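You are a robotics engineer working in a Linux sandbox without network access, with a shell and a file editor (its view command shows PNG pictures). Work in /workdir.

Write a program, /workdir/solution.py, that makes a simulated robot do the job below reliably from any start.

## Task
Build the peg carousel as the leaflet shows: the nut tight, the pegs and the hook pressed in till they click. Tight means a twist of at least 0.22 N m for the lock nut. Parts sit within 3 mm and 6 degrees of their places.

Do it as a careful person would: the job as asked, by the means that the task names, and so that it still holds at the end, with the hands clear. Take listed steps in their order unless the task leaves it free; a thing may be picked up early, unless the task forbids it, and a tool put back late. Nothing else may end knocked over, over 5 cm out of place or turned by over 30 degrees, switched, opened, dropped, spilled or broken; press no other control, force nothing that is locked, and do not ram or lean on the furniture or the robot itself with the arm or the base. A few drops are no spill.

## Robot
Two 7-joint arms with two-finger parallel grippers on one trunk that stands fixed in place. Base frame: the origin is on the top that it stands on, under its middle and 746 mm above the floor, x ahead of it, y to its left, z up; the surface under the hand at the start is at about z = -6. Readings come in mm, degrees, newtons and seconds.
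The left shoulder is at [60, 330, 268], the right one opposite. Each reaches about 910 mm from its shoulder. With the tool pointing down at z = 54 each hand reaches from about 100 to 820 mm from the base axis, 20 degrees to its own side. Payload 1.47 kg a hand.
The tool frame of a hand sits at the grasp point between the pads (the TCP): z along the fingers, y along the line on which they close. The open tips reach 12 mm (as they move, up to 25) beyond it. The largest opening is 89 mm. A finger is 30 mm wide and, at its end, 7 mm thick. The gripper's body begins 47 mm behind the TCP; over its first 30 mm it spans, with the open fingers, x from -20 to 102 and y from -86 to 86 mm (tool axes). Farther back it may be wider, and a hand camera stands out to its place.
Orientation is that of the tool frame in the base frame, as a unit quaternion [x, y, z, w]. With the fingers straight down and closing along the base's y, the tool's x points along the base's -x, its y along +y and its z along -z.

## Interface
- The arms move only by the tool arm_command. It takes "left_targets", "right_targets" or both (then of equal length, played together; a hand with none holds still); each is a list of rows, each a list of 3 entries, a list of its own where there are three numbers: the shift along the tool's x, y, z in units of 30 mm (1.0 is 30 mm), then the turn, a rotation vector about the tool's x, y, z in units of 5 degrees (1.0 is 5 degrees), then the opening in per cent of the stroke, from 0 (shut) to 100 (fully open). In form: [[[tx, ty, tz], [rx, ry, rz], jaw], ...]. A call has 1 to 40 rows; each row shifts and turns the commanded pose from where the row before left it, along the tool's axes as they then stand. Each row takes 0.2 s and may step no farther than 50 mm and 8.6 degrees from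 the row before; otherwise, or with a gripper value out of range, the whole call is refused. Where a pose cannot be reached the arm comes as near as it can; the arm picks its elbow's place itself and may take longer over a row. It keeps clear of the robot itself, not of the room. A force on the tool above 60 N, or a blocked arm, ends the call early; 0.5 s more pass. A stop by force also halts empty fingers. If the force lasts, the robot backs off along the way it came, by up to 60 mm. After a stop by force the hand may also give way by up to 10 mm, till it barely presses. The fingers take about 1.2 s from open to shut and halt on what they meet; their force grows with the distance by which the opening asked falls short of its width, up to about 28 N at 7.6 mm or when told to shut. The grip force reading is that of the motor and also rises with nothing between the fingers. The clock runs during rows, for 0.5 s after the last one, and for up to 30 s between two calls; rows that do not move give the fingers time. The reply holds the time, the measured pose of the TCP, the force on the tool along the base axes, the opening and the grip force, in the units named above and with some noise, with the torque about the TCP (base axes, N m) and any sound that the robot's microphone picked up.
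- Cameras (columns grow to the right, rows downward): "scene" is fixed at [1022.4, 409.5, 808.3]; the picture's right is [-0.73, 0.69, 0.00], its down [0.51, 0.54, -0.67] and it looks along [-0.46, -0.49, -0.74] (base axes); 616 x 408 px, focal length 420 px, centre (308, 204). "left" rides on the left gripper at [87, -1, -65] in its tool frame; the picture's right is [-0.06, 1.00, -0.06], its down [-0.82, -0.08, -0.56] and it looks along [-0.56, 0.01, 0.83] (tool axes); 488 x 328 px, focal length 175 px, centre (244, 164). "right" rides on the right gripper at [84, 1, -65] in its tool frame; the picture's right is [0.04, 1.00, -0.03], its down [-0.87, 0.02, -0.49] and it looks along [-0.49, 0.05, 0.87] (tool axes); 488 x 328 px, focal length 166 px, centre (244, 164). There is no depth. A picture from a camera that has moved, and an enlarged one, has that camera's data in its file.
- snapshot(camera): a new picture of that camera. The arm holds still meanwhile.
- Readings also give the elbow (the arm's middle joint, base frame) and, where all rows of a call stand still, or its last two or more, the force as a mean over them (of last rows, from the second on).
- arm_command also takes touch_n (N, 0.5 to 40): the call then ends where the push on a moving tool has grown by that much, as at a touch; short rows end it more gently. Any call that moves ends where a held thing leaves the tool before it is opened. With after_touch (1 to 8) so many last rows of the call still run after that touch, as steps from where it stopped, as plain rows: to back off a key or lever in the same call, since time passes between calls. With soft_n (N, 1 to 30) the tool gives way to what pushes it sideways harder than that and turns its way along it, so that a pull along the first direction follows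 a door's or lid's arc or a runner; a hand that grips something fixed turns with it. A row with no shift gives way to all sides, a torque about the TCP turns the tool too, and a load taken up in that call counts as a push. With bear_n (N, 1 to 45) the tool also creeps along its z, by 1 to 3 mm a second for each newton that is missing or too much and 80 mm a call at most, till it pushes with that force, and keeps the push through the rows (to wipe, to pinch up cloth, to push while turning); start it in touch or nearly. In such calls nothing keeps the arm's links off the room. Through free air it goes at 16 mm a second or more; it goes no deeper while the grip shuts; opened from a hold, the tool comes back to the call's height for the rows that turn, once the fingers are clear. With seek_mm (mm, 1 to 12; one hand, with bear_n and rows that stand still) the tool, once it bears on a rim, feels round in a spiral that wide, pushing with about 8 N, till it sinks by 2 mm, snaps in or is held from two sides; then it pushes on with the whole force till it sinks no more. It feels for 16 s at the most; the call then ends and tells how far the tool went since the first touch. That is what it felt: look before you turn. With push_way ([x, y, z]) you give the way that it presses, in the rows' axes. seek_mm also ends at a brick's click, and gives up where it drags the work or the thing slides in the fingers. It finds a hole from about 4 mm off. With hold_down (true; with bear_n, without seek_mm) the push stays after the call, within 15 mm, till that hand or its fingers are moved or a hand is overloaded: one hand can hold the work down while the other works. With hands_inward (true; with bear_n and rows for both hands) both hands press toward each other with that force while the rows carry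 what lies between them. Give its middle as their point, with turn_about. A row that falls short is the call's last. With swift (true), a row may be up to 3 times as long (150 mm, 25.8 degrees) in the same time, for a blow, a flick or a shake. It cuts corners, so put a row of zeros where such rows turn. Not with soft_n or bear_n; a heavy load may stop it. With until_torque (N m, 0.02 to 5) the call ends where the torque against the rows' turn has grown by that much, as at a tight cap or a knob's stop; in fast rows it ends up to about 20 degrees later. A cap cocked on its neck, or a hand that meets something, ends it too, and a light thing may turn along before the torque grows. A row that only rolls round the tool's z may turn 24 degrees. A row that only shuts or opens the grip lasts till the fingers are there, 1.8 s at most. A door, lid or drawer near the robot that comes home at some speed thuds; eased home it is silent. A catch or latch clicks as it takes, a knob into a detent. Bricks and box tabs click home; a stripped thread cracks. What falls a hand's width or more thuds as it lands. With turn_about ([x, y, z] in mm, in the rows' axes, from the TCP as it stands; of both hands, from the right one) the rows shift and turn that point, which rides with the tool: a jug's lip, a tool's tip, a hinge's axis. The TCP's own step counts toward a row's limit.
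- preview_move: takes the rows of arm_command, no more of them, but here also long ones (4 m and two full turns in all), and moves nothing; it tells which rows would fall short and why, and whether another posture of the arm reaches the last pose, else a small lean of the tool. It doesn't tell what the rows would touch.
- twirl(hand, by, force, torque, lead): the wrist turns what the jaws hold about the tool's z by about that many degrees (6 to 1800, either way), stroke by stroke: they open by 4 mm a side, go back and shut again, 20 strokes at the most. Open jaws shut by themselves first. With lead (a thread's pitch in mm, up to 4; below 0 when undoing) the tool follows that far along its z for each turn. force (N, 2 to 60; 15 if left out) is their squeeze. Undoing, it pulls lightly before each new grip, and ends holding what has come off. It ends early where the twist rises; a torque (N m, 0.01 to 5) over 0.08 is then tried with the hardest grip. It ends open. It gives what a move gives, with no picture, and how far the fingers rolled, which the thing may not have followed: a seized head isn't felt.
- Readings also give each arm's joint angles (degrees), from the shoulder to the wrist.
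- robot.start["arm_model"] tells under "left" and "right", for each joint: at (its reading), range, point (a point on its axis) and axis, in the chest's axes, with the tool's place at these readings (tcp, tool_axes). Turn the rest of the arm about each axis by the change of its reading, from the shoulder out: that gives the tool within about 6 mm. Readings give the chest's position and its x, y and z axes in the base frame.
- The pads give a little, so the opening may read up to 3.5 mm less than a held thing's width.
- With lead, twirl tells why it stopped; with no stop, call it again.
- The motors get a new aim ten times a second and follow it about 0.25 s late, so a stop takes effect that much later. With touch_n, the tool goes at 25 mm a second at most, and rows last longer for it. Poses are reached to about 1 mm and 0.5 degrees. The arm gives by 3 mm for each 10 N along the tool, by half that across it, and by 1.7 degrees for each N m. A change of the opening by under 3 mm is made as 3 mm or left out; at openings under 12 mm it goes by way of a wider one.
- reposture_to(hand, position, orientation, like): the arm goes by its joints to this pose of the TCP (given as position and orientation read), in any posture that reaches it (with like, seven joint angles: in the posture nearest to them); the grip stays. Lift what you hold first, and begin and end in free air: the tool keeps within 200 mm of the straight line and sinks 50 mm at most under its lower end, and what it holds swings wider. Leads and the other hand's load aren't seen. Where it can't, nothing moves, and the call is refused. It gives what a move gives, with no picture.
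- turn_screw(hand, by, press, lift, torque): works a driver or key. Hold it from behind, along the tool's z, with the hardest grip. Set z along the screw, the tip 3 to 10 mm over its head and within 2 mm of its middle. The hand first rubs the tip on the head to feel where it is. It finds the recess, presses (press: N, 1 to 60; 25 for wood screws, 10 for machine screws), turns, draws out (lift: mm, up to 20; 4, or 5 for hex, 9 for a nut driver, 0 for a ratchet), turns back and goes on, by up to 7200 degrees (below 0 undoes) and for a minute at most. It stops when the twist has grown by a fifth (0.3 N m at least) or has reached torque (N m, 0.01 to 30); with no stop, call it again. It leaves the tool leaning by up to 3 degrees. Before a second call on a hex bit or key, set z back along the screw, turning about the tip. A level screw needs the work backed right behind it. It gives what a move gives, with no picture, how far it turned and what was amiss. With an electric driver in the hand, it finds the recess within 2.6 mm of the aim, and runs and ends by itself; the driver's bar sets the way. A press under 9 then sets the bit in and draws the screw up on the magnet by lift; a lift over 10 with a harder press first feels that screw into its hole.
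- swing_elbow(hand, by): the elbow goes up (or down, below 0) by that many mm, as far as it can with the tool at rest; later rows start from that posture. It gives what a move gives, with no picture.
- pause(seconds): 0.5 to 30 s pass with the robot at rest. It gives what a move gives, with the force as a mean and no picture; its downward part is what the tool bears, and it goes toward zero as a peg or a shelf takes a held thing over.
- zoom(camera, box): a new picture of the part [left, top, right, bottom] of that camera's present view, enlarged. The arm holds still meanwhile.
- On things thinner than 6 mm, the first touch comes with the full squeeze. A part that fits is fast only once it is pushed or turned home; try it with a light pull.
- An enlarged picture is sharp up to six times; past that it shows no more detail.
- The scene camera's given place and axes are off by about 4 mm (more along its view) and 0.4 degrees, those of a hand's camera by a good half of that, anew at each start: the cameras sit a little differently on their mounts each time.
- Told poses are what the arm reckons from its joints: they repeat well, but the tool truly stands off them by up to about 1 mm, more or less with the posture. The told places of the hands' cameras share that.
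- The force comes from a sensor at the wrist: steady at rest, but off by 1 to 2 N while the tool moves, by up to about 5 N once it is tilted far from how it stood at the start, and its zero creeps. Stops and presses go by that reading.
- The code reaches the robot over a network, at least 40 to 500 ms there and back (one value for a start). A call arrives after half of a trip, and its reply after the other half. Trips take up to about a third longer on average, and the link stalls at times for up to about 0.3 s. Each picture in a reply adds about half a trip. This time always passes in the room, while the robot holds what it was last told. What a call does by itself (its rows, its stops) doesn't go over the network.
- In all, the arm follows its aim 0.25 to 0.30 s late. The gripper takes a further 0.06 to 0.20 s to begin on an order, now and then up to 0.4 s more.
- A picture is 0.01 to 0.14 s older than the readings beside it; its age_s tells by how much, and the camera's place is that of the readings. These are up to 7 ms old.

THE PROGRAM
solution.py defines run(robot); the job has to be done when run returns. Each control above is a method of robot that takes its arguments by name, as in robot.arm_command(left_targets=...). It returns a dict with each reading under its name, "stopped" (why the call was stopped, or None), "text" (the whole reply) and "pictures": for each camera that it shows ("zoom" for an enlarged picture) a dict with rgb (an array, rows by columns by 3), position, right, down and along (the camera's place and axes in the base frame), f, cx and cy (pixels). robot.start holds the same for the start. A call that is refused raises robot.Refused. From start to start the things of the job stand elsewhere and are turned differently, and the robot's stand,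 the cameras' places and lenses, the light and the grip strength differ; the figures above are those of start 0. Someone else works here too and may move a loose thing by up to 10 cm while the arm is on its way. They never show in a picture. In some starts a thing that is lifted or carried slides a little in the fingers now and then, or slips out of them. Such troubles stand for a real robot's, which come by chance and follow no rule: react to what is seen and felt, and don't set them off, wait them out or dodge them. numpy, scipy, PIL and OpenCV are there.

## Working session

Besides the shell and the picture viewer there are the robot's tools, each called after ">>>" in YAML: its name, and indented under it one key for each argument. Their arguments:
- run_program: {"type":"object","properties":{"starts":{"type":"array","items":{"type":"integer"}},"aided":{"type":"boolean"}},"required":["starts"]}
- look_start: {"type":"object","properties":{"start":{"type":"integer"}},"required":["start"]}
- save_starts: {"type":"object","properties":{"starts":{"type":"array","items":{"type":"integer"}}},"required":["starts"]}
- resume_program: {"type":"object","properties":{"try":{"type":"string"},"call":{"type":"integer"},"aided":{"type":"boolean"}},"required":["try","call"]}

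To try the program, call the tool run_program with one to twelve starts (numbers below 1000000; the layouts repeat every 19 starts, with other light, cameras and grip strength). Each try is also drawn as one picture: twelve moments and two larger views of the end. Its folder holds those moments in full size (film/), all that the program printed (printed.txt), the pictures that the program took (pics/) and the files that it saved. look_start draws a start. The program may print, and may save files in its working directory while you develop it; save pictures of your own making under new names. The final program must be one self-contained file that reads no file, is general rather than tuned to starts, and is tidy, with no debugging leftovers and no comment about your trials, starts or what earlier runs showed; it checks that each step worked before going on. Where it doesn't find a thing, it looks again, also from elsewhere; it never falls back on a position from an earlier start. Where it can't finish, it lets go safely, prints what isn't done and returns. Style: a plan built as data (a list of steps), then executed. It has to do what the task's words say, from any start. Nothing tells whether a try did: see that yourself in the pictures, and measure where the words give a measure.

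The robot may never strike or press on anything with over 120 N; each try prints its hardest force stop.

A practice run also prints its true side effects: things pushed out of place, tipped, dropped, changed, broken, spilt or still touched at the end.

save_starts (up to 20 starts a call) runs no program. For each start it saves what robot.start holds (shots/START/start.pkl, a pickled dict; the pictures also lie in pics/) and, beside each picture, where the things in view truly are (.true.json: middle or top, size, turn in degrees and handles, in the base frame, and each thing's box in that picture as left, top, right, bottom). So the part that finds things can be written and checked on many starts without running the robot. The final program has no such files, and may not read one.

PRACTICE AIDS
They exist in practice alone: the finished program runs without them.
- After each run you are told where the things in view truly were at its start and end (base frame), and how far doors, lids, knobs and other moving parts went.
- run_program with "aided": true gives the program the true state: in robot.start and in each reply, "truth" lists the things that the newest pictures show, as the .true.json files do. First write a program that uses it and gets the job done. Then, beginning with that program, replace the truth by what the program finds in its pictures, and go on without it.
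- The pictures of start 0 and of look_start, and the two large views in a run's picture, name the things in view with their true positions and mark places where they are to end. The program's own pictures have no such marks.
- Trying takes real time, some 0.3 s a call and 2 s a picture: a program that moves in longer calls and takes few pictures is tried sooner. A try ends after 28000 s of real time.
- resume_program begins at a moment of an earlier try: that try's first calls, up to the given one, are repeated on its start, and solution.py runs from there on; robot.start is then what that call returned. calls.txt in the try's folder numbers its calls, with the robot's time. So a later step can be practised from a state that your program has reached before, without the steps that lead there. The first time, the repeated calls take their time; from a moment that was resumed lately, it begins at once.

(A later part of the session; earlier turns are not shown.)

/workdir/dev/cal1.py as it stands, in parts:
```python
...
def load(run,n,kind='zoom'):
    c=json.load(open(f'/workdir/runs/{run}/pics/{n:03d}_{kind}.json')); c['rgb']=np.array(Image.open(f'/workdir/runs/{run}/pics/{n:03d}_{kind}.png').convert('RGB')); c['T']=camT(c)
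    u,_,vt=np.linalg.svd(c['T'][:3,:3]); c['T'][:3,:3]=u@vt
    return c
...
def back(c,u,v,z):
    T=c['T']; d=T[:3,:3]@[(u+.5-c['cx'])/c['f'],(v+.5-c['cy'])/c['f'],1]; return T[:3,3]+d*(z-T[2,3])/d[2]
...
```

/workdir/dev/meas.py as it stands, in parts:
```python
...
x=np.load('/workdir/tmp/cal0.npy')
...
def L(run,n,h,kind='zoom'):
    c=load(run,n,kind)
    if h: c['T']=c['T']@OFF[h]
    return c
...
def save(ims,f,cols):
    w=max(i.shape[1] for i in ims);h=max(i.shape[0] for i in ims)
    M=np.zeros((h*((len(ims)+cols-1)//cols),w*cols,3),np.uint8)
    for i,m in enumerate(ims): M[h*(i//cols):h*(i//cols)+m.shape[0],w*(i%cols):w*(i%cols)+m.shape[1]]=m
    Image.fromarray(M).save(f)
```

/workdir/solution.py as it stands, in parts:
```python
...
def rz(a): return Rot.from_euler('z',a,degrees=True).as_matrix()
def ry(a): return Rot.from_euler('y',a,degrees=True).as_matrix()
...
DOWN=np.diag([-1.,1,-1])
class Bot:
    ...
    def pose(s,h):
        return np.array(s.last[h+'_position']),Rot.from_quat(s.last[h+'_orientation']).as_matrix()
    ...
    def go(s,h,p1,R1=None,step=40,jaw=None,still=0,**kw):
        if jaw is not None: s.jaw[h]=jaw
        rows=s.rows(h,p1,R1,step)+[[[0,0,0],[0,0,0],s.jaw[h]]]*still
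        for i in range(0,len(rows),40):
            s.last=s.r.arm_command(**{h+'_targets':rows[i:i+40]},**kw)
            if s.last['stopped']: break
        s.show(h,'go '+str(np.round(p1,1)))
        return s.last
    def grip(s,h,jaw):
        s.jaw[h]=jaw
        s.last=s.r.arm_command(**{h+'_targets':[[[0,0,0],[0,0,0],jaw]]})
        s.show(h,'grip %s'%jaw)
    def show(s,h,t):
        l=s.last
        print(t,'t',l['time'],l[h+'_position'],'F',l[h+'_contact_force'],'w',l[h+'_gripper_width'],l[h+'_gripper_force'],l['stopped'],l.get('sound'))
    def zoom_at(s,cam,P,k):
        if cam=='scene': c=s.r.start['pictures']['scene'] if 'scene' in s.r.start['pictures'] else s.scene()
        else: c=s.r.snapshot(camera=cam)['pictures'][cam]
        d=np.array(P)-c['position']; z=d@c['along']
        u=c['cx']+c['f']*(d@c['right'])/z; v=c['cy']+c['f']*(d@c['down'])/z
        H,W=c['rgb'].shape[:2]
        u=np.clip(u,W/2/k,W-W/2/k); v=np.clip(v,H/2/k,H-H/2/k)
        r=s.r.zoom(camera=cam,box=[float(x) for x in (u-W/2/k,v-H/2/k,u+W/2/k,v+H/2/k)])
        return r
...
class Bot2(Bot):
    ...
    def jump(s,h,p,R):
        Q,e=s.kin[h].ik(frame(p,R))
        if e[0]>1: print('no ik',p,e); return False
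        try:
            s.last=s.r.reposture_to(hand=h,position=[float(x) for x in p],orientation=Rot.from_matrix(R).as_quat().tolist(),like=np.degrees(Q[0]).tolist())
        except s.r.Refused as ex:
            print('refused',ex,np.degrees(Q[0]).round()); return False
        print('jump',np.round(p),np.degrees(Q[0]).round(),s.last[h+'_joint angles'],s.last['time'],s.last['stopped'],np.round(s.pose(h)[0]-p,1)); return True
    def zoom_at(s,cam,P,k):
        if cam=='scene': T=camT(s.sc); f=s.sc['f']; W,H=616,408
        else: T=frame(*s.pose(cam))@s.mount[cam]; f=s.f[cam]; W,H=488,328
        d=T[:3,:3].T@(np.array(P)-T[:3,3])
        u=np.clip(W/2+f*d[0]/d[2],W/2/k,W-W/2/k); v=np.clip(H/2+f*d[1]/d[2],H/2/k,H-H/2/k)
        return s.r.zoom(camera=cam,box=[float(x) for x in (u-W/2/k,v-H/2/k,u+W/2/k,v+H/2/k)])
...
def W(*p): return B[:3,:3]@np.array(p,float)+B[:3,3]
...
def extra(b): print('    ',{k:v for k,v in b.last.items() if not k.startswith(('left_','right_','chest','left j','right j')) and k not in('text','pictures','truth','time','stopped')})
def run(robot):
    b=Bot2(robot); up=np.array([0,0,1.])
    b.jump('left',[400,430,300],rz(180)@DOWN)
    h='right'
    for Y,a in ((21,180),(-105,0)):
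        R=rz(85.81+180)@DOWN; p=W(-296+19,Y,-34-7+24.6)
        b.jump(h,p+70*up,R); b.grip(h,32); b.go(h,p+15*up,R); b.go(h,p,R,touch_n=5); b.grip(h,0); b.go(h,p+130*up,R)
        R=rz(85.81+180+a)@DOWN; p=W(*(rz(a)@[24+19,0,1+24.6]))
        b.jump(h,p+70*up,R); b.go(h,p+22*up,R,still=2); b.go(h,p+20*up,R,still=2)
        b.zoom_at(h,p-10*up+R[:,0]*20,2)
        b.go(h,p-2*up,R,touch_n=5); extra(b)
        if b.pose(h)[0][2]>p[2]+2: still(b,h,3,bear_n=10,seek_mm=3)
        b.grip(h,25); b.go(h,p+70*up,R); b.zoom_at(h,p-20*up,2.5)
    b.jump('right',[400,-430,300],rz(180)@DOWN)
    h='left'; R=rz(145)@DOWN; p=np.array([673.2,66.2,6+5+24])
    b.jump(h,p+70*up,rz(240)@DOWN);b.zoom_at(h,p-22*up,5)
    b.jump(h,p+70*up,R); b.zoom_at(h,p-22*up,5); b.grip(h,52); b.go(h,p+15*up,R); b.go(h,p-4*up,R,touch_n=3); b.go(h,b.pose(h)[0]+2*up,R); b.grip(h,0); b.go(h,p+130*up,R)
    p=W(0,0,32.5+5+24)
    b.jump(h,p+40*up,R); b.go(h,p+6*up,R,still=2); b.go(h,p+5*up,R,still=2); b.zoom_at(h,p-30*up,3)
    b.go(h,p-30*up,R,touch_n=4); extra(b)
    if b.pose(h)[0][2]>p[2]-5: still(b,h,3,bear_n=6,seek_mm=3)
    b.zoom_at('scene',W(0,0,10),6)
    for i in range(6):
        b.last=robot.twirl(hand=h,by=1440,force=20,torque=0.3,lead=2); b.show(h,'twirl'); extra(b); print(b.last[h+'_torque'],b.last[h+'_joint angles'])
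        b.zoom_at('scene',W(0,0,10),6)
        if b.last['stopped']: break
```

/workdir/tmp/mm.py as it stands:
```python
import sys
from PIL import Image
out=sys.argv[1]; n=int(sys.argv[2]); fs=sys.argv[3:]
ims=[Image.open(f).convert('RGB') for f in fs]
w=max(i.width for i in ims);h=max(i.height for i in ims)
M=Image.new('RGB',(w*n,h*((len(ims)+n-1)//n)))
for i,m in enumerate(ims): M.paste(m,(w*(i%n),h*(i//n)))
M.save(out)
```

>>> run_program:
  starts: [0]
  aided: true

```text
start 0: the program ran to its end; ended at 374 s after 58 calls; force stops 0; side effects: peg carousel hub is still touched; picture: runs/008_start0/film.png
truly, at the start (base frame, mm): carousel arm middle [629.0, -293.0, 20.0], turned 86.0 degrees; carousel arm middle [657.0, -101.0, 11.0], turned 84.0 degrees; carousel arm middle [572.0, -192.0, 19.0], turned -118.0 degrees; carousel arm middle [503.0, -284.0, 20.0], turned 86.0 degrees; carousel arm middle [374.0, -357.0, 0.0], turned 136.0 degrees; carousel arm middle [538.0, -400.0, 5.0], turned -3.0 degrees; hanging peg middle [704.0, 224.0, 8.0], turned 49.0 degrees; hanging peg middle [548.0, 209.0, 45.0], turned 79.0 degrees; hanging peg middle [635.0, 237.0, 14.0], turned -80.0 degrees; hanging peg middle [552.0, 257.0, 45.0], turned 139.0 degrees; hanging peg middle [598.0, 253.0, 45.0], turned 70.0 degrees; hanging peg middle [502.0, 212.0, 45.0], turned 84.0 degrees; hanging peg middle [506.0, 260.0, 45.0], turned -81.0 degrees; hanging peg middle [453.0, 168.0, 45.0], turned 89.0 degrees; hanging peg middle [594.0, 205.0, 45.0], turned 45.0 degrees; hanging peg middle [545.0, 161.0, 45.0], turned -171.0 degrees
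truly, at the end (base frame, mm): carousel arm middle [613.0, -21.0, 62.0], turned 14.0 degrees; carousel arm middle [657.0, -101.0, 11.0], turned 84.0 degrees; carousel arm middle [572.0, -192.0, 19.0], turned -118.0 degrees; carousel arm middle [472.0, -56.0, 62.0], turned -166.0 degrees; carousel arm middle [374.0, -357.0, 0.0], turned 136.0 degrees; carousel arm middle [538.0, -400.0, 5.0], turned -3.0 degrees; hanging peg middle [704.0, 224.0, 8.0], turned 49.0 degrees; hanging peg middle [548.0, 209.0, 45.0], turned 79.0 degrees; hanging peg middle [635.0, 237.0, 14.0], turned -80.0 degrees; hanging peg middle [552.0, 257.0, 45.0], turned 139.0 degrees; hanging peg middle [598.0, 253.0, 45.0], turned 70.0 degrees; hanging peg middle [502.0, 212.0, 45.0], turned 84.0 degrees; hanging peg middle [506.0, 260.0, 45.0], turned -81.0 degrees; hanging peg middle [453.0, 168.0, 45.0], turned 89.0 degrees; hanging peg middle [594.0, 205.0, 45.0], turned 45.0 degrees; hanging peg middle [545.0, 161.0, 45.0], turned -171.0 degrees
.1 None [ 0.  -0.5 -0.5]
jump [673.  66. 105.] [ 23.  47.   0.  69.   0.  64. -12.] [22.8, 46.7, 0.7, 68.9, -0.7, 64.3, -11.5] 77.4 None [0.2 0.  0.3]
grip 52 t 79.9 [673.3, 66.0, 105.0] F [0.1, -0.5, -0.4] w 46.5 0.0 None None
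go [673.2  66.2  50. ] t 81.1 [672.8, 66.2, 50.4] F [0.5, 0.0, 0.2] w 46.5 0.0 None None
go [673.2  66.2  31. ] t 83.0 [673.4, 66.0, 32.3] F [0.2, -0.5, 0.4] w 46.5 0.0 stopped in row 1 (left hand): the force on the tool changed by as much as was asked; the commanded pose now lies on the row's line, as far along as the tool got None
go [673.4  66.   34.3] t 84.0 [673.3, 66.0, 34.0] F [0.2, -0.7, -0.1] w 46.5 0.1 None None
grip 0 t 85.5 [673.6, 66.0, 34.0] F [0.0, -0.7, 0.2] w 36.1 27.9 None None
go [673.2  66.2 165. ] t 87.2 [672.3, 66.8, 165.3] F [0.3, -0.3, 0.5] w 36.1 27.1 None None
jump [542. -39. 168.] [37. 29.  0. 87.  0. 63.  2.] [36.5, 29.5, 1.2, 87.0, -0.9, 63.4, 2.9] 89.5 None [1.1 0.4 0.1]
go [542.2 -39.3 133.5] t 91.7 [541.2, -39.7, 133.3] F [-0.1, -0.3, -0.2] w 36.1 27.6 None None
go [542.2 -39.3 132.5] t 93.1 [541.8, -38.9, 132.2] F [0.3, -0.6, -0.4] w 36.1 27.9 None None
go [542.2 -39.3  97.5] t 95.8 [542.4, -39.7, 109.9] F [0.9, -1.2, 0.6] w 36.1 28.0 stopped in row 1 (left hand): the force on the tool changed by as much as was asked; the commanded pose now lies on the row's line, as far along as the tool got None
     {'stopped in row 1 (left hand)': "the force on the tool changed by as much as was asked; the commanded pose now lies on the row's line, as far along as the tool got"}
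twirl t 162.4 [541.6, -39.2, 109.8] F [0.3, -0.5, -0.2] w 54.0 0.1 None None
     {'fingers rolled': 1080.0, 'strokes': 7}
[0.08, 0.04, -0.01] [5.1, 40.5, 41.8, 90.5, -29.2, 59.9, -160.7]
twirl t 226.2 [542.2, -39.3, 113.5] F [0.3, -0.4, -0.2] w 54.0 0.1 None None
     {'fingers rolled': 900.0, 'strokes': 6}
[0.08, 0.04, -0.02] [4.5, 40.6, 43.0, 90.4, -30.7, 60.6, -160.0]
twirl t 289.9 [541.8, -39.7, 115.6] F [0.2, -0.5, 0.0] w 53.5 0.1 None None
     {'fingers rolled': 900.0, 'strokes': 6}
[0.09, 0.03, -0.02] [4.3, 40.4, 43.3, 90.4, -30.8, 60.7, -160.1]
twirl t 354.7 [542.0, -38.8, 115.7] F [0.1, -0.2, -0.2] w 53.5 0.1 None None
     {'fingers rolled': 900.0, 'strokes': 6}
[0.03, 0.01, -0.01] [4.1, 40.3, 43.4, 90.7, -30.8, 60.5, -160.7]
twirl t 373.8 [541.4, -38.7, 119.1] F [-0.4, -0.9, -0.1] w 5.9 26.6 the grip shut on nothing None
     {'fingers rolled': 0.0, 'strokes': 0}
[0.15, -0.01, -0.01] [28.6, 32.2, 11.1, 91.7, -7.5, 56.0, 5.7]
```

```bash
cd /workdir; cut -c1-260 runs/008_start0/printed.txt | head -60
```

```text
jump [400 430 300] [-16. -24.  -0. 129.   0.  76. -16.] [-15.2, -24.4, -1.0, 128.8, -0.4, 75.4, -16.1] 3.4 None [ 0.5  0.3 -0.1]
jump [ 501. -314.  120.] [  2.   4.  -0. 132.  -0.  44. -84.] [9.7, 3.6, -7.6, 132.1, 0.3, 44.5, -83.8] 5.6 None [-0.3  0.   0.2]
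grip 32 t 7.6 [500.8, -314.0, 119.5] F [0.1, 0.3, 0.0] w 28.3 0.1 None None
go [ 501.1 -314.    64.6] t 8.8 [501.7, -313.9, 64.5] F [0.0, -0.1, 0.1] w 28.3 0.0 None None
go [ 501.1 -314.    49.6] t 10.3 [500.4, -314.5, 49.4] F [0.5, 0.2, 0.1] w 28.3 0.1 None None
grip 0 t 11.9 [500.2, -314.0, 49.7] F [0.1, 0.2, 0.1] w 12.0 27.9 None None
go [ 501.1 -314.   179.6] t 13.7 [500.8, -313.7, 180.0] F [0.3, 0.2, -0.2] w 12.0 27.6 None None
jump [539. -82. 162.] [ 27.  17.   0. 107.   0.  56. 121.] [27.8, 16.8, -0.5, 106.6, 0.2, 56.6, 121.5] 18.7 None [-0.3  0.2  0.4]
go [539.1 -82.2 113.6] t 20.3 [539.4, -82.4, 113.1] F [0.1, 0.2, -0.4] w 12.0 28.3 None None
go [539.1 -82.2 111.6] t 21.7 [539.3, -82.3, 112.4] F [0.2, 0.3, -0.1] w 12.0 28.0 None None
go [539.1 -82.2  89.6] t 23.6 [540.2, -81.9, 106.4] F [0.0, 0.0, 0.7] w 12.0 27.9 stopped in row 1 (right hand): the force on the tool changed by as much as was asked; the commanded pose now lies on the row's line, as far along as the tool got None
     {'stopped in row 1 (right hand)': "the force on the tool changed by as much as was asked; the commanded pose now lies on the row's line, as far along as the tool got"}
still {'bear_n': 10, 'seek_mm': 3} t 33.1 [541.0, -79.0, 91.7] F [-0.1, 0.1, 0.7] w 12.0 27.3 stopped in row 3 (right hand): it sank and bears again, or is held from two sides; the commanded pose is now the measured one None
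     {'the right tool went since the first touch': [1.4, 1.9, 0.1], 'stopped in row 3 (right hand)': 'it sank and bears again, or is held from two sides; the commanded pose is now the measured one'}
grip 25 t 34.5 [541.0, -79.0, 91.6] F [0.2, 0.2, 0.0] w 22.1 0.1 None None
go [539.1 -82.2 161.6] t 35.7 [538.2, -82.5, 161.7] F [0.2, 0.1, -0.2] w 22.1 0.0 None None
jump [ 627. -323.  120.] [  1.  25.  -0. 102.  -0.  53. -85.] [-0.7, 25.0, 1.7, 102.1, -0.9, 53.0, -84.4] 41.2 None [ 0.1  0.5 -0.3]
grip 32 t 42.7 [626.7, -322.7, 119.4] F [0.3, 0.3, 0.0] w 28.0 0.0 None None
go [ 626.7 -323.2   64.6] t 43.9 [627.4, -323.6, 65.6] F [0.5, 0.1, 0.1] w 28.0 0.0 None None
go [ 626.7 -323.2   49.6] t 45.4 [625.8, -323.5, 48.9] F [0.1, 0.3, 0.1] w 28.0 0.1 None None
grip 0 t 47.0 [625.8, -323.6, 49.2] F [0.3, 0.3, 0.3] w 12.0 27.7 None None
go [ 626.7 -323.2  179.6] t 48.6 [626.1, -322.8, 178.8] F [0.0, 0.1, -0.7] w 12.0 27.8 None None
jump [545.   4. 162.] [ 35.  26.  -0.  93.  -0.  61. -51.] [33.3, 26.3, 1.2, 92.9, -0.6, 60.9, -51.0] 51.1 None [ 1.  -1.1 -0.2]
go [545.4   3.6 113.6] t 53.5 [544.6, 5.2, 114.2] F [0.1, 0.2, -0.2] w 12.0 28.0 None None
go [545.4   3.6 111.6] t 55.0 [545.4, 3.2, 111.6] F [0.2, 0.0, -0.2] w 12.0 28.5 None None
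go [545.4   3.6  89.6] t 57.0 [545.8, 3.6, 106.1] F [-0.1, 0.4, 0.6] w 12.0 27.9 stopped in row 1 (right hand): the force on the tool changed by as much as was asked; the commanded pose now lies on the row's line, as far along as the tool got None
     {'stopped in row 1 (right hand)': "the force on the tool changed by as much as was asked; the commanded pose now lies on the row's line, as far along as the tool got"}
still {'bear_n': 10, 'seek_mm': 3} t 65.0 [542.8, 2.9, 90.9] F [-0.4, -0.5, 0.8] w 12.0 27.5 stopped in row 3 (right hand): it sank and bears again, or is held from two sides; the commanded pose is now the measured one None
     {'the right tool went since the first touch': [-4.3, -0.9, -15.0], 'stopped in row 3 (right hand)': 'it sank and bears again, or is held from two sides; the commanded pose is now the measured one'}
grip 25 t 66.4 [543.0, 3.0, 90.9] F [0.2, 0.0, -0.1] w 22.1 0.1 None None
go [545.4   3.6 161.6] t 67.7 [544.5, 3.6, 161.6] F [0.1, 0.1, -0.4] w 22.1 0.2 None None
jump [ 400 -430  300] [-16. -24.   0. 129.  -0.  76. -16.] [-15.4, -24.1, -0.8, 128.5, -0.2, 75.8, -16.2] 70.9 None [0.1 0.5 0.2]
jump [673.  66. 105.] [23. 47. -0. 69. -0. 64. 83.] [23.6, 46.8, -0.5, 68.9, 0.4, 64.2, 83.0] 74.1 None [ 0.  -0.5 -0.5]
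jump [673.  66. 105.] [ 23.  47.   0.  69.   0.  64. -12.] [22.8, 46.7, 0.7, 68.9, -0.7, 64.3, -11.5] 77.4 None [0.2 0.  0.3]
grip 52 t 79.9 [673.3, 66.0, 105.0] F [0.1, -0.5, -0.4] w 46.5 0.0 None None
go [673.2  66.2  50. ] t 81.1 [672.8, 66.2, 50.4] F [0.5, 0.0, 0.2] w 46.5 0.0 None None
go [673.2  66.2  31. ] t 83.0 [673.4, 66.0, 32.3] F [0.2, -0.5, 0.4] w 46.5 0.0 stopped in row 1 (left hand): the force on the tool changed by as much as was asked; the commanded pose now lies on the row's line, as far along as the tool got None
go [673.4  66.   34.3] t 84.0 [673.3, 66.0, 34.0] F [0.2, -0.7, -0.1] w 46.5 0.1 None None
grip 0 t 85.5 [673.6, 66.0, 34.0] F [0.0, -0.7, 0.2] w 36.1 27.9 None None
go [673.2  66.2 165. ] t 87.2 [672.3, 66.8, 165.3] F [0.3, -0.3, 0.5] w 36.1 27.1 None None
jump [542. -39. 168.] [37. 29.  0. 87.  0. 63.  2.] [36.5, 29.5, 1.2, 87.0, -0.9, 63.4, 2.9] 89.5 None [1.1 0.4 0.1]
go [542.2 -39.3 133.5] t 91.7 [541.2, -39.7, 133.3] F [-0.1, -0.3, -0.2] w 36.1 27.6 None None
go [542.2 -39.3 132.5] t 93.1 [541.8, -38.9, 132.2] F [0.3, -0.6, -0.4] w 36.1 27.9 None None
go [542.2 -39.3  97.5] t 95.8 [542.4, -39.7, 109.9] F [0.9, -1.2, 0.6] w 36.1 28.0 stopped in row 1 (left hand): the force on the tool changed by as much as was asked; the commanded pose now lies on the row's line, as far along as the tool got None
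     {'stopped in row 1 (left hand)': "the force on the tool changed by as much as was asked; the commanded pose now lies on the row's line, as far along as the tool got"}
twirl t 162.4 [541.6, -39.2, 109.8] F [0.3, -0.5, -0.2] w 54.0 0.1 None None
     {'fingers rolled': 1080.0, 'strokes': 7}
[0.08, 0.04, -0.01] [5.1, 40.5, 41.8, 90.5, -29.2, 59.9, -160.7]
twirl t 226.2 [542.2, -39.3, 113.5] F [0.3, -0.4, -0.2] w 54.0 0.1 None None
     {'fingers rolled': 900.0, 'strokes': 6}
[0.08, 0.04, -0.02] [4.5, 40.6, 43.0, 90.4, -30.7, 60.6, -160.0]
twirl t 289.9 [541.8, -39.7, 115.6] F [0.2, -0.5, 0.0] w 53.5 0.1 None None
     {'fingers rolled': 900.0, 'strokes': 6}
[0.09, 0.03, -0.02] [4.3, 40.4, 43.3, 90.4, -30.8, 60.7, -160.1]
twirl t 354.7 [542.0, -38.8, 115.7] F [0.1, -0.2, -0.2] w 53.5 0.1 None None
     {'fingers rolled': 900.0, 'strokes': 6}
[0.03, 0.01, -0.01] [4.1, 40.3, 43.4, 90.7, -30.8, 60.5, -160.7]
twirl t 373.8 [541.4, -38.7, 119.1] F [-0.4, -0.9, -0.1] w 5.9 26.6 the grip shut on nothing None
     {'fingers rolled': 0.0, 'strokes': 0}
[0.15, -0.01, -0.01] [28.6, 32.2, 11.1, 91.7, -7.5, 56.0, 5.7]
```

```bash
cd /workdir/runs/008_start0/pics; ls *zoom.png | tr '\n' ' '; python3 ../../../tmp/mm.py ../../../tmp/a.png 4 $(ls *zoom.png | head -7);  python3 ../../../tmp/mm.py ../../../tmp/b.png 3 $(ls *zoom.png | sed -n '8,9p;13p')
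```

```text
014_zoom.png 020_zoom.png 033_zoom.png 039_zoom.png 043_zoom.png 046_zoom.png 058_zoom.png 061_zoom.png 064_zoom.png 067_zoom.png 070_zoom.png 073_zoom.png 076_zoom.png 
```

View /workdir/tmp/a.png

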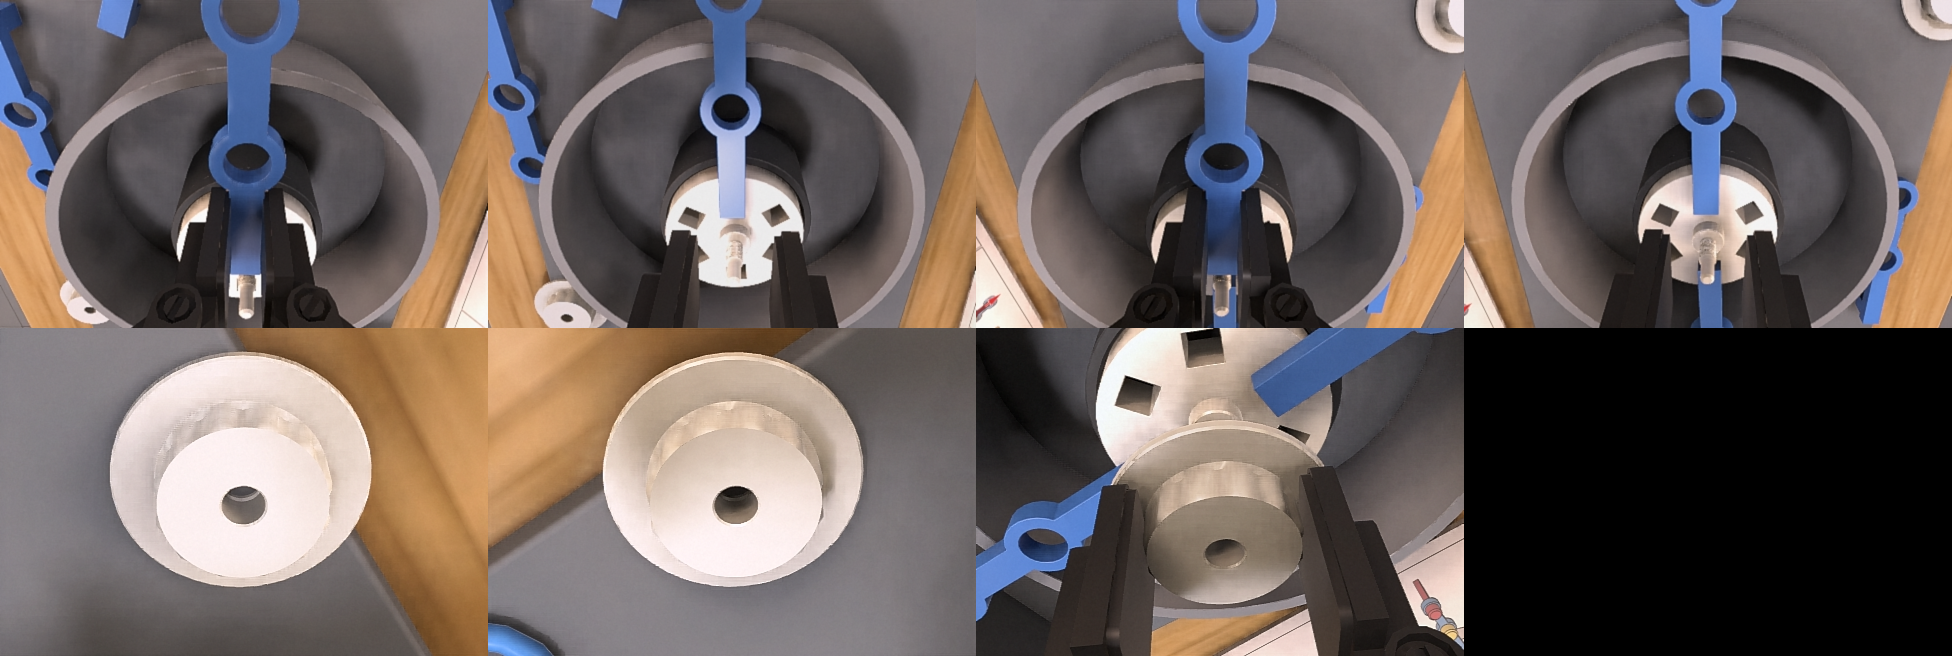

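View /workdir/tmp/b.png

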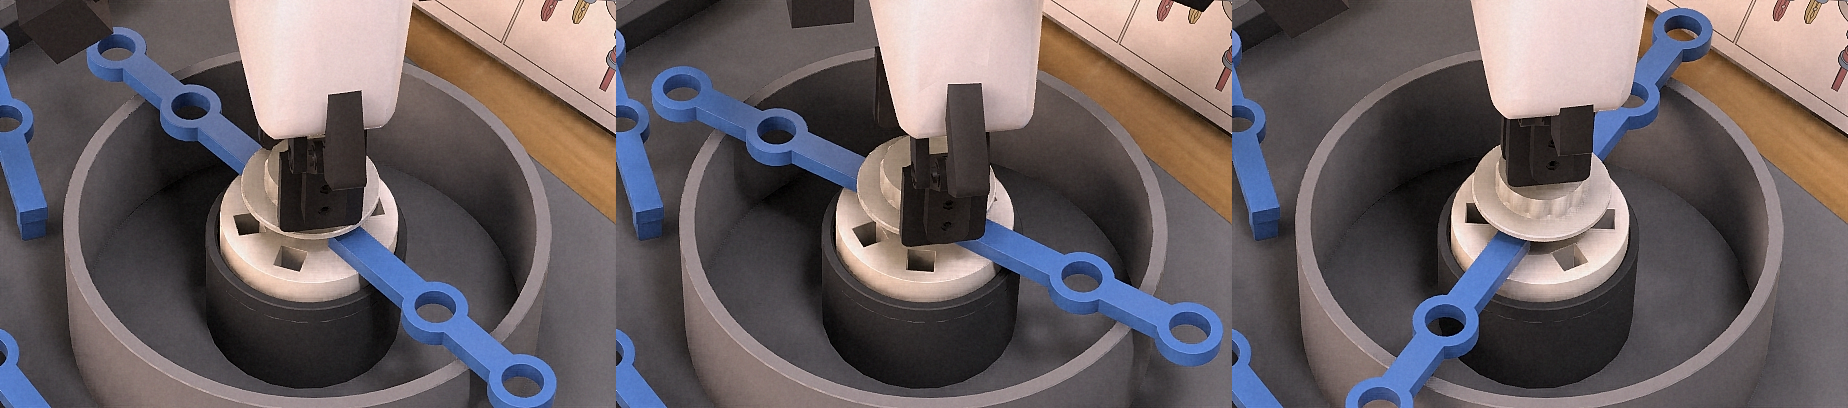

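```bash
cd /workdir; sed -n '44,50p' runs/008_start0/calls.txt; python3 - <<'E'
import pickle,numpy as np
d=pickle.load(open('shots/0/start.pkl','rb'))
for k,v in d['pictures'].items():
    v.pop('rgb')
    for a in v:
        if isinstance(v[a],np.ndarray): v[a]=v[a].tolist()
d.pop('text')
s=open('solution.py').read()
s=s[:s.index('def run(robot)')]
open('dev/base1.py','w').write(s+'START='+repr(d)+'\n')
E
cat dev/base1.py > solution.py; cat >> solution.py <<'E'
def run(robot):
    print(robot.start.keys())
    b=Bot2(robot,START); up=np.array([0,0,1.]); b.last=robot.pause(seconds=.5); b.jaw={'left':0,'right':25}
    h='right'; R=rz(85.81+180)@DOWN@ry(35); p=W(-117,0,4)-R[:,2]*12
    b.jump(h,p-R[:,2]*50+40*up,R); b.grip(h,42); b.go(h,p-R[:,2]*30,R); b.go(h,p,R,touch_n=5); b.grip(h,0)
    b.zoom_at('scene',W(0,-30,80),2)
    h='left'
    for i in range(4):
        b.last=robot.twirl(hand=h,by=720,force=20,torque=0.3,lead=2); b.show(h,'twirl'); extra(b); print(b.last[h+'_torque'],b.last[h+'_joint angles'],b.last['right_contact_force'])
        b.zoom_at('right',W(0,0,15),4)
        if b.last['stopped']: break
    b.zoom_at('scene',W(0,0,10),6)
E
```

```text
44 91.7 s arm_command
45 93.1 s arm_command
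46 93.5 s zoom
47 95.8 s arm_command
48 96.2 s zoom
49 162.4 s twirl
50 162.7 s zoom
```

>>> resume_program:
  try: "008_start0"
  call: 47
  aided: true

```text
start 0: the program ran to its end; ended at 160 s after 10 calls; force stops 0; side effects: peg carousel arm4 is still touched; picture: runs/009_start0/film.png
truly, at the start (base frame, mm): carousel arm middle [629.0, -293.0, 20.0], turned 86.0 degrees; carousel arm middle [657.0, -101.0, 11.0], turned 84.0 degrees; carousel arm middle [572.0, -192.0, 19.0], turned -118.0 degrees; carousel arm middle [503.0, -284.0, 20.0], turned 86.0 degrees; carousel arm middle [374.0, -357.0, 0.0], turned 136.0 degrees; carousel arm middle [538.0, -400.0, 5.0], turned -3.0 degrees; hanging peg middle [704.0, 224.0, 8.0], turned 49.0 degrees; hanging peg middle [548.0, 209.0, 45.0], turned 79.0 degrees; hanging peg middle [635.0, 237.0, 14.0], turned -80.0 degrees; hanging peg middle [552.0, 257.0, 45.0], turned 139.0 degrees; hanging peg middle [598.0, 253.0, 45.0], turned 70.0 degrees; hanging peg middle [502.0, 212.0, 45.0], turned 84.0 degrees; hanging peg middle [506.0, 260.0, 45.0], turned -81.0 degrees; hanging peg middle [453.0, 168.0, 45.0], turned 89.0 degrees; hanging peg middle [594.0, 205.0, 45.0], turned 45.0 degrees; hanging peg middle [545.0, 161.0, 45.0], turned -171.0 degrees
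truly, at the end (base frame, mm): carousel arm middle [552.0, 34.0, 62.0], turned 82.0 degrees; carousel arm middle [657.0, -101.0, 11.0], turned 84.0 degrees; carousel arm middle [572.0, -192.0, 19.0], turned -118.0 degrees; carousel arm middle [531.0, -110.0, 64.0], turned -98.0 degrees; carousel arm middle [374.0, -357.0, 0.0], turned 136.0 degrees; carousel arm middle [538.0, -400.0, 5.0], turned -3.0 degrees; hanging peg middle [704.0, 224.0, 8.0], turned 49.0 degrees; hanging peg middle [548.0, 209.0, 45.0], turned 79.0 degrees; hanging peg middle [635.0, 237.0, 14.0], turned -80.0 degrees; hanging peg middle [552.0, 257.0, 45.0], turned 139.0 degrees; hanging peg middle [598.0, 253.0, 45.0], turned 70.0 degrees; hanging peg middle [503.0, 212.0, 45.0], turned 84.0 degrees; hanging peg middle [506.0, 260.0, 45.0], turned -81.0 degrees; hanging peg middle [453.0, 168.0, 45.0], turned 89.0 degrees; hanging peg middle [594.0, 205.0, 45.0], turned 45.0 degrees; hanging peg middle [545.0, 161.0, 45.0], turned -171.0 degrees
dict_keys(['stopped', 'text', 'time', 'left_position', 'left_orientation', 'left_contact_force', 'left_torque', 'left_gripper_width', 'left_gripper_force', 'left_joint angles', 'left_elbow', 'right_position', 'right_orientation', 'right_contact_force', 'right_torque', 'right_gripper_width', 'right_gripper_force', 'right_joint angles', 'right_elbow', "left joints allow a turn about the tool's z of", 'chest position', 'chest axes', 'stopped in row 1 (left hand)', 'truth', 'pictures', 'arm_model'])
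jump [ 531. -191.  161.] [   2.    7.    2.  125.   46.   52. -112.] [0.1, 7.0, 3.7, 125.3, 45.5, 52.2, -112.3] 100.9 None [0. 0. 0.]
grip 42 t 102.3 [531.1, -191.3, 160.7] F [0.1, 0.7, 0.5] w 36.7 0.0 None None
go [ 531.9 -180.   104.4] t 103.6 [531.5, -180.6, 105.0] F [0.3, 0.5, 0.3] w 36.7 0.1 None None
go [ 533.2 -162.8   79.8] t 105.7 [533.2, -162.4, 79.5] F [0.2, 0.5, 0.5] w 36.7 0.0 None None
grip 0 t 107.3 [533.2, -162.6, 79.6] F [0.3, 0.5, 0.5] w 24.4 28.2 None None
twirl t 158.8 [558.0, -31.0, 142.5] F [0.3, -0.5, 0.0] w 88.8 0.0 the force on the tool changed by as much as was asked; the commanded pose is now the measured one None
     {'fingers rolled': 99.0, 'strokes': 3}
[0.09, 0.03, -0.02] [23.5, 37.0, 17.1, 80.1, -10.3, 68.4, -63.6] [0.4, 0.6, 0.5]
```

```bash
cd /workdir/runs/009_start0/pics; python3 ../../../tmp/mm.py ../../../tmp/a.png 3 $(ls *zoom.png | tail -3); cat ../calls.txt | tail -12; ls ../film
```

```text
46 93.5 s zoom
47 95.8 s arm_command
48 97.2 s pause
49 100.9 s reposture_to
50 102.3 s arm_command
51 103.6 s arm_command
52 105.7 s arm_command
53 107.3 s arm_command
54 107.6 s zoom
55 158.8 s twirl
56 159.2 s zoom
57 159.6 s zoom
00_0s.png
01_12s.png
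02_19s.png
03_41s.png
04_47s.png
05_65s.png
06_71s.png
07_83s.png
08_89s.png
09_101s.png
10_107s.png
11_160s.png
```

View /workdir/tmp/a.png

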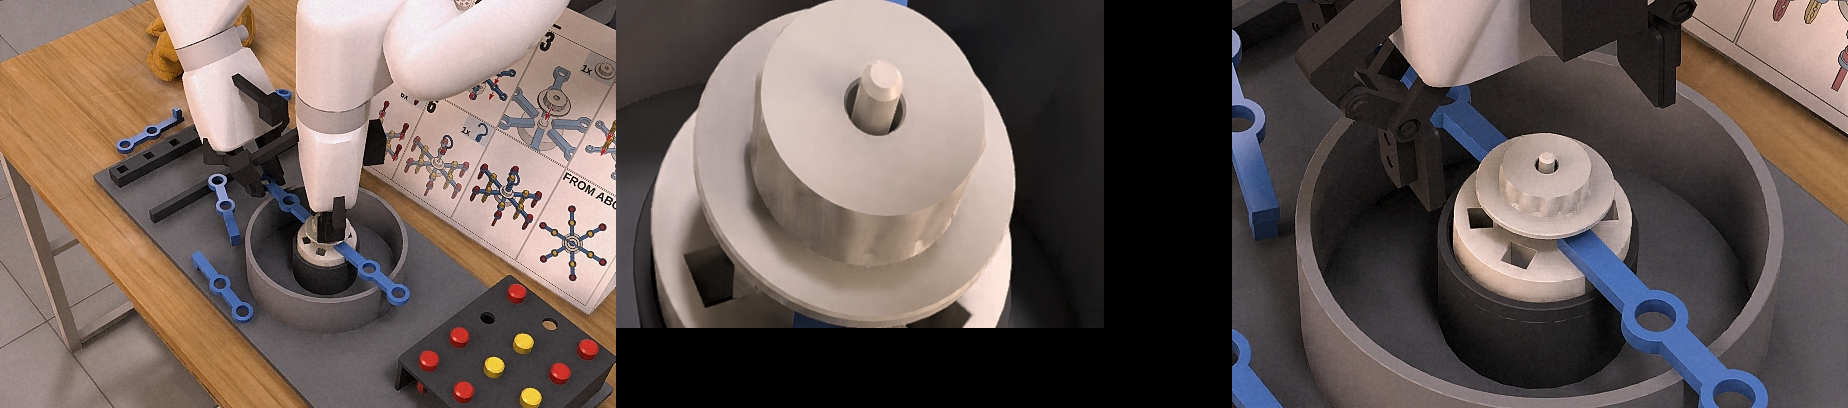

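View /workdir/runs/009_start0/film.png

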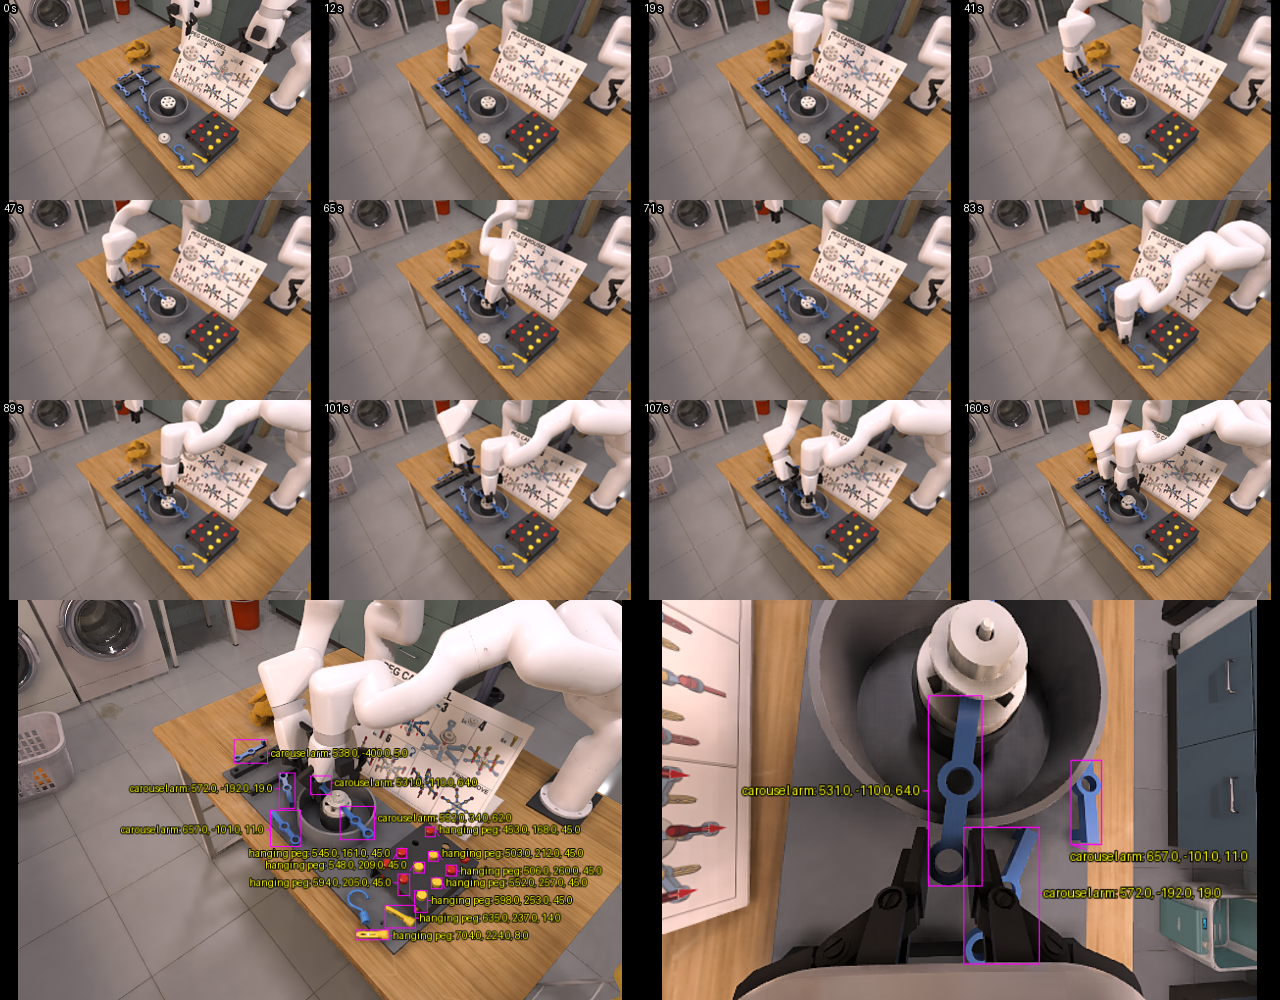

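```bash
cd /workdir/dev; python3 - <<'E'
from meas import *
np.set_printoptions(suppress=True,precision=2)
def tri(obs):
    A=np.zeros((3,3));b=np.zeros(3)
    for c,u,v in obs:
        o=c['T'][:3,3]; d=back(c,u,v,0)-o; d/=np.linalg.norm(d); M=np.eye(3)-np.outer(d,d); A+=M; b+=M@o
    return np.linalg.solve(A,b)
c1=L('008_start0',43,'left'); c2=L('008_start0',46,'left'); c3=L('006_start0',92,'left')
print('bore top',tri([(c1,243.5,505-328),(c2,735.5-488,505-328),(c3,211,470-328)]))
P=[]
for c in (c1,c2):
    m=((c['rgb'].min(2)>150)).astype(np.uint8); m=cv2.morphologyEx(m,cv2.MORPH_CLOSE,np.ones((9,9)))
    k=max(cv2.findContours(m,cv2.RETR_EXTERNAL,cv2.CHAIN_APPROX_NONE)[0],key=cv2.contourArea); P.append(cv2.convexHull(k)[:,0])
def f(x):
    return np.concatenate([[min(np.linalg.norm(back(c,u,v,z)[:2]-x[:2]) for z in (6,x[2]))-x[3] for u,v in p] for c,p in zip((c1,c2),P)])
r=least_squares(f,[673,66,9,26],loss='cauchy',f_scale=.2); print(r.x,np.median(np.abs(r.fun)))
for z in (21,22,23): print(np.linalg.norm(back(c1,156,503-328,z)-back(c1,331,503-328,z)),np.linalg.norm(back(c1,221,505-328,z)-back(c1,267,505-328,z)))
E
cd ..; cat dev/base1.py > solution.py; cat >> solution.py <<'E'
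def roll(b,h,a,step=24,dz=0,**kw):
    n=int(np.ceil(abs(a)/step)); j0=b.last[h+'_joint angles'][6]
    b.last=b.r.arm_command(**{h+'_targets':[[[0,0,dz/n/30],[0,0,a/n/5],b.jaw[h]]]*n},**kw); b.show(h,'roll %s'%a); print('      ',b.last[h+'_torque'],b.last[h+'_joint angles'],b.last['right_contact_force'])
def run(robot):
    t0=time.time()
    b=Bot2(robot,START); up=np.array([0,0,1.]); b.last=robot.pause(seconds=.5); b.jaw={'left':0,'right':25}
    h='right'; R=rz(85.81+180)@DOWN@ry(60); p=W(-117,0,4)-R[:,2]*12
    b.jump(h,p-R[:,2]*50+40*up,R); b.grip(h,42); b.go(h,p-R[:,2]*30,R); b.go(h,p,R,touch_n=5); b.grip(h,30)
    b.zoom_at('scene',W(0,-30,80),2)
    h='left'; b.zoom_at('right',W(0,0,20),4)
    for i in range(9):
        roll(b,h,120 if i==0 else 240,bear_n=3,until_torque=.15)
        if b.last['stopped']: break
        b.grip(h,50); b.go(h,b.pose(h)[0]+up*1)
        b.zoom_at('right',W(0,0,20),4)
        roll(b,h,-240); b.grip(h,0)
    b.zoom_at('right',W(0,0,20),4)
    print(time.time()-t0)
E
```

```text
bore top [672.76  66.4   19.45]
[672.55  66.53   9.86  26.53] 0.12422665510987585
33.89159789256278 8.92216075627765
33.66118066169243 8.861502076761928
33.430763430822104 8.800843397246123
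```

>>> resume_program:
  try: "008_start0"
  call: 47
  aided: true

```text
start 0: the program ran to its end; ended at 203 s after 63 calls; force stops 0; side effects: peg carousel nut is still touched; picture: runs/010_start0/film.png
truly, at the start (base frame, mm): carousel arm middle [629.0, -293.0, 20.0], turned 86.0 degrees; carousel arm middle [657.0, -101.0, 11.0], turned 84.0 degrees; carousel arm middle [572.0, -192.0, 19.0], turned -118.0 degrees; carousel arm middle [503.0, -284.0, 20.0], turned 86.0 degrees; carousel arm middle [374.0, -357.0, 0.0], turned 136.0 degrees; carousel arm middle [538.0, -400.0, 5.0], turned -3.0 degrees; hanging peg middle [704.0, 224.0, 8.0], turned 49.0 degrees; hanging peg middle [548.0, 209.0, 45.0], turned 79.0 degrees; hanging peg middle [635.0, 237.0, 14.0], turned -80.0 degrees; hanging peg middle [552.0, 257.0, 45.0], turned 139.0 degrees; hanging peg middle [598.0, 253.0, 45.0], turned 70.0 degrees; hanging peg middle [502.0, 212.0, 45.0], turned 84.0 degrees; hanging peg middle [506.0, 260.0, 45.0], turned -81.0 degrees; hanging peg middle [453.0, 168.0, 45.0], turned 89.0 degrees; hanging peg middle [594.0, 205.0, 45.0], turned 45.0 degrees; hanging peg middle [545.0, 161.0, 45.0], turned -171.0 degrees
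truly, at the end (base frame, mm): carousel arm middle [541.0, 34.0, 62.0], turned 91.0 degrees; carousel arm middle [657.0, -101.0, 11.0], turned 84.0 degrees; carousel arm middle [572.0, -192.0, 19.0], turned -118.0 degrees; carousel arm middle [538.0, -111.0, 62.0], turned -94.0 degrees; carousel arm middle [374.0, -357.0, 0.0], turned 136.0 degrees; carousel arm middle [538.0, -400.0, 5.0], turned -3.0 degrees; hanging peg middle [704.0, 224.0, 8.0], turned 49.0 degrees; hanging peg middle [548.0, 209.0, 45.0], turned 79.0 degrees; hanging peg middle [635.0, 237.0, 14.0], turned -80.0 degrees; hanging peg middle [552.0, 257.0, 45.0], turned 139.0 degrees; hanging peg middle [598.0, 253.0, 45.0], turned 70.0 degrees; hanging peg middle [502.0, 212.0, 45.0], turned 84.0 degrees; hanging peg middle [506.0, 260.0, 45.0], turned -81.0 degrees; hanging peg middle [453.0, 168.0, 45.0], turned 89.0 degrees; hanging peg middle [594.0, 205.0, 45.0], turned 45.0 degrees; hanging peg middle [545.0, 161.0, 45.0], turned -171.0 degrees
.7, 34.2, -11.5, 91.0, 7.8, 55.6, 118.0] [-0.1, 0.8, 0.7]
grip 0 t 159.9 [542.9, -39.7, 105.6] F [0.2, 0.0, 0.2] w 36.1 28.0 None None
roll 240 t 163.2 [542.5, -40.2, 104.7] F [1.3, -1.2, 2.8] w 36.1 28.0 None None
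       [0.11, 0.11, 0.02] [12.0, 38.2, 32.6, 90.5, -23.2, 57.9, -103.6] [-0.3, 1.0, 0.8]
grip 50 t 164.6 [541.8, -39.8, 103.5] F [0.5, -1.0, 0.9] w 44.8 0.0 None None
go [541.8 -39.8 104.5] t 165.6 [541.8, -39.3, 104.1] F [0.5, -0.2, -0.1] w 44.8 0.1 None None
roll -240 t 168.8 [542.2, -39.1, 103.7] F [0.6, -0.4, -0.2] w 44.8 0.0 None None
       [0.07, 0.08, -0.02] [46.3, 34.1, -11.0, 91.2, 7.5, 55.4, 118.1] [-0.1, 0.8, 0.9]
grip 0 t 170.7 [542.1, -39.7, 104.5] F [0.5, -0.4, 1.2] w 36.1 27.7 None None
roll 240 t 174.0 [542.8, -39.9, 103.5] F [-0.3, 0.0, 2.5] w 36.1 28.0 None None
       [0.06, 0.05, 0.02] [11.6, 38.5, 33.1, 90.2, -23.5, 58.2, -103.8] [-0.4, 0.9, 0.9]
grip 50 t 175.2 [542.3, -39.5, 102.5] F [-0.2, -0.3, 1.1] w 44.8 0.1 None None
go [542.3 -39.5 103.5] t 176.2 [542.3, -39.4, 103.4] F [0.5, -0.8, 0.1] w 44.8 0.0 None None
roll -240 t 179.6 [542.5, -39.3, 103.3] F [0.5, -0.5, -0.4] w 44.8 0.0 None None
       [0.1, 0.06, -0.02] [46.0, 34.2, -10.7, 91.1, 7.3, 55.3, 118.2] [0.0, 0.8, 0.6]
grip 0 t 181.0 [542.3, -39.8, 103.7] F [0.2, -0.7, -0.1] w 36.1 27.5 None None
roll 240 t 184.4 [543.0, -39.7, 103.0] F [0.1, 0.2, 3.9] w 36.1 28.2 None None
       [0.14, 0.18, 0.03] [11.4, 38.6, 33.3, 90.4, -23.8, 58.0, -103.3] [-0.2, 0.9, 0.8]
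grip 50 t 185.8 [542.5, -39.9, 101.6] F [-0.3, -0.1, 3.1] w 44.8 0.1 None None
go [542.5 -39.9 102.6] t 186.9 [542.4, -39.8, 101.7] F [0.7, -0.5, 0.9] w 44.8 0.1 None None
roll -240 t 190.2 [542.4, -39.5, 101.9] F [0.4, -0.5, -0.1] w 44.8 0.4 None None
       [0.1, 0.04, -0.01] [46.0, 34.3, -10.6, 91.1, 7.2, 55.3, 118.4] [0.0, 0.8, 0.9]
grip 0 t 191.8 [542.8, -39.7, 103.0] F [-0.4, -0.2, 2.3] w 35.3 28.4 None None
roll 240 t 195.0 [542.5, -39.7, 102.0] F [-0.2, 0.7, 3.6] w 35.3 28.2 None None
       [0.09, 0.07, 0.02] [11.3, 38.7, 33.5, 90.4, -24.0, 58.1, -103.4] [-0.5, 0.7, 0.9]
grip 50 t 196.4 [542.4, -40.0, 101.1] F [0.3, -0.2, 1.2] w 44.5 0.0 None None
go [542.4 -40.  102.1] t 197.4 [542.4, -39.9, 101.1] F [0.5, -0.3, 0.5] w 44.5 0.0 None None
roll -240 t 200.8 [541.9, -39.5, 101.4] F [0.3, -0.8, -0.1] w 44.5 0.1 None None
       [0.13, 0.05, -0.01] [46.1, 34.2, -10.6, 91.5, 7.1, 54.9, 118.7] [0.0, 0.9, 0.6]
grip 0 t 202.2 [542.0, -39.8, 102.4] F [1.3, -1.7, 0.8] w 36.1 27.0 None None
267.7305507659912
```

```bash
cd /workdir/runs/010_start0/pics; grep -A1 '^roll [12]' ../printed.txt | grep -v '^--' | paste - - | cut -c1-140; python3 - <<'E'
from PIL import Image; import glob
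fs=sorted(glob.glob('*zoom.png'))[-11:]; print(fs)
M=Image.new('RGB',(325*6,219*2))
for i,f in enumerate(fs): M.paste(Image.open(f).resize((325,219)),(325*(i%6),219*(i//6)))
M.paste(Image.open(sorted(glob.glob('*zoom.png'))[-12]).resize((325,219)),(325*5,219))
M.save('/workdir/tmp/a.png')
E
```

```text
roll 120 t 110.5 [542.7, -39.4, 109.2] F [-0.5, -0.2, 2.3] w 36.1 27.5 None None	       [0.09, 0.07, 0.02] [18.4, 35.8, 24.2, 90.3, -16.6, 5
roll 240 t 121.1 [542.5, -39.7, 107.7] F [-0.4, 0.1, 2.4] w 36.1 27.8 None None	       [0.07, 0.05, 0.0] [15.7, 36.6, 27.6, 90.5, -19.0, 57.
roll 240 t 131.7 [542.8, -39.7, 107.0] F [1.3, -1.3, 3.0] w 35.6 28.3 None None	       [0.17, 0.12, 0.01] [14.2, 37.1, 29.6, 90.6, -20.8, 57
roll 240 t 142.0 [542.9, -39.8, 106.1] F [0.7, 0.1, 2.3] w 35.6 28.9 None None	       [0.11, 0.09, 0.0] [13.3, 37.5, 30.9, 90.5, -21.8, 57.9
roll 240 t 152.5 [542.2, -39.7, 105.4] F [-0.1, 0.0, 2.7] w 36.1 27.5 None None	       [0.11, 0.09, -0.01] [12.4, 37.9, 32.0, 90.5, -22.4, 5
roll 240 t 163.2 [542.5, -40.2, 104.7] F [1.3, -1.2, 2.8] w 36.1 28.0 None None	       [0.11, 0.11, 0.02] [12.0, 38.2, 32.6, 90.5, -23.2, 57
roll 240 t 174.0 [542.8, -39.9, 103.5] F [-0.3, 0.0, 2.5] w 36.1 28.0 None None	       [0.06, 0.05, 0.02] [11.6, 38.5, 33.1, 90.2, -23.5, 58
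roll 240 t 184.4 [543.0, -39.7, 103.0] F [0.1, 0.2, 3.9] w 36.1 28.2 None None	       [0.14, 0.18, 0.03] [11.4, 38.6, 33.3, 90.4, -23.8, 58.
roll 240 t 195.0 [542.5, -39.7, 102.0] F [-0.2, 0.7, 3.6] w 35.3 28.2 None None	       [0.09, 0.07, 0.02] [11.3, 38.7, 33.5, 90.4, -24.0, 58
['071_zoom.png', '075_zoom.png', '083_zoom.png', '090_zoom.png', '097_zoom.png', '105_zoom.png', '112_zoom.png', '119_zoom.png', '126_zoom.png', '133_zoom.png', '136_zoom.png']
```

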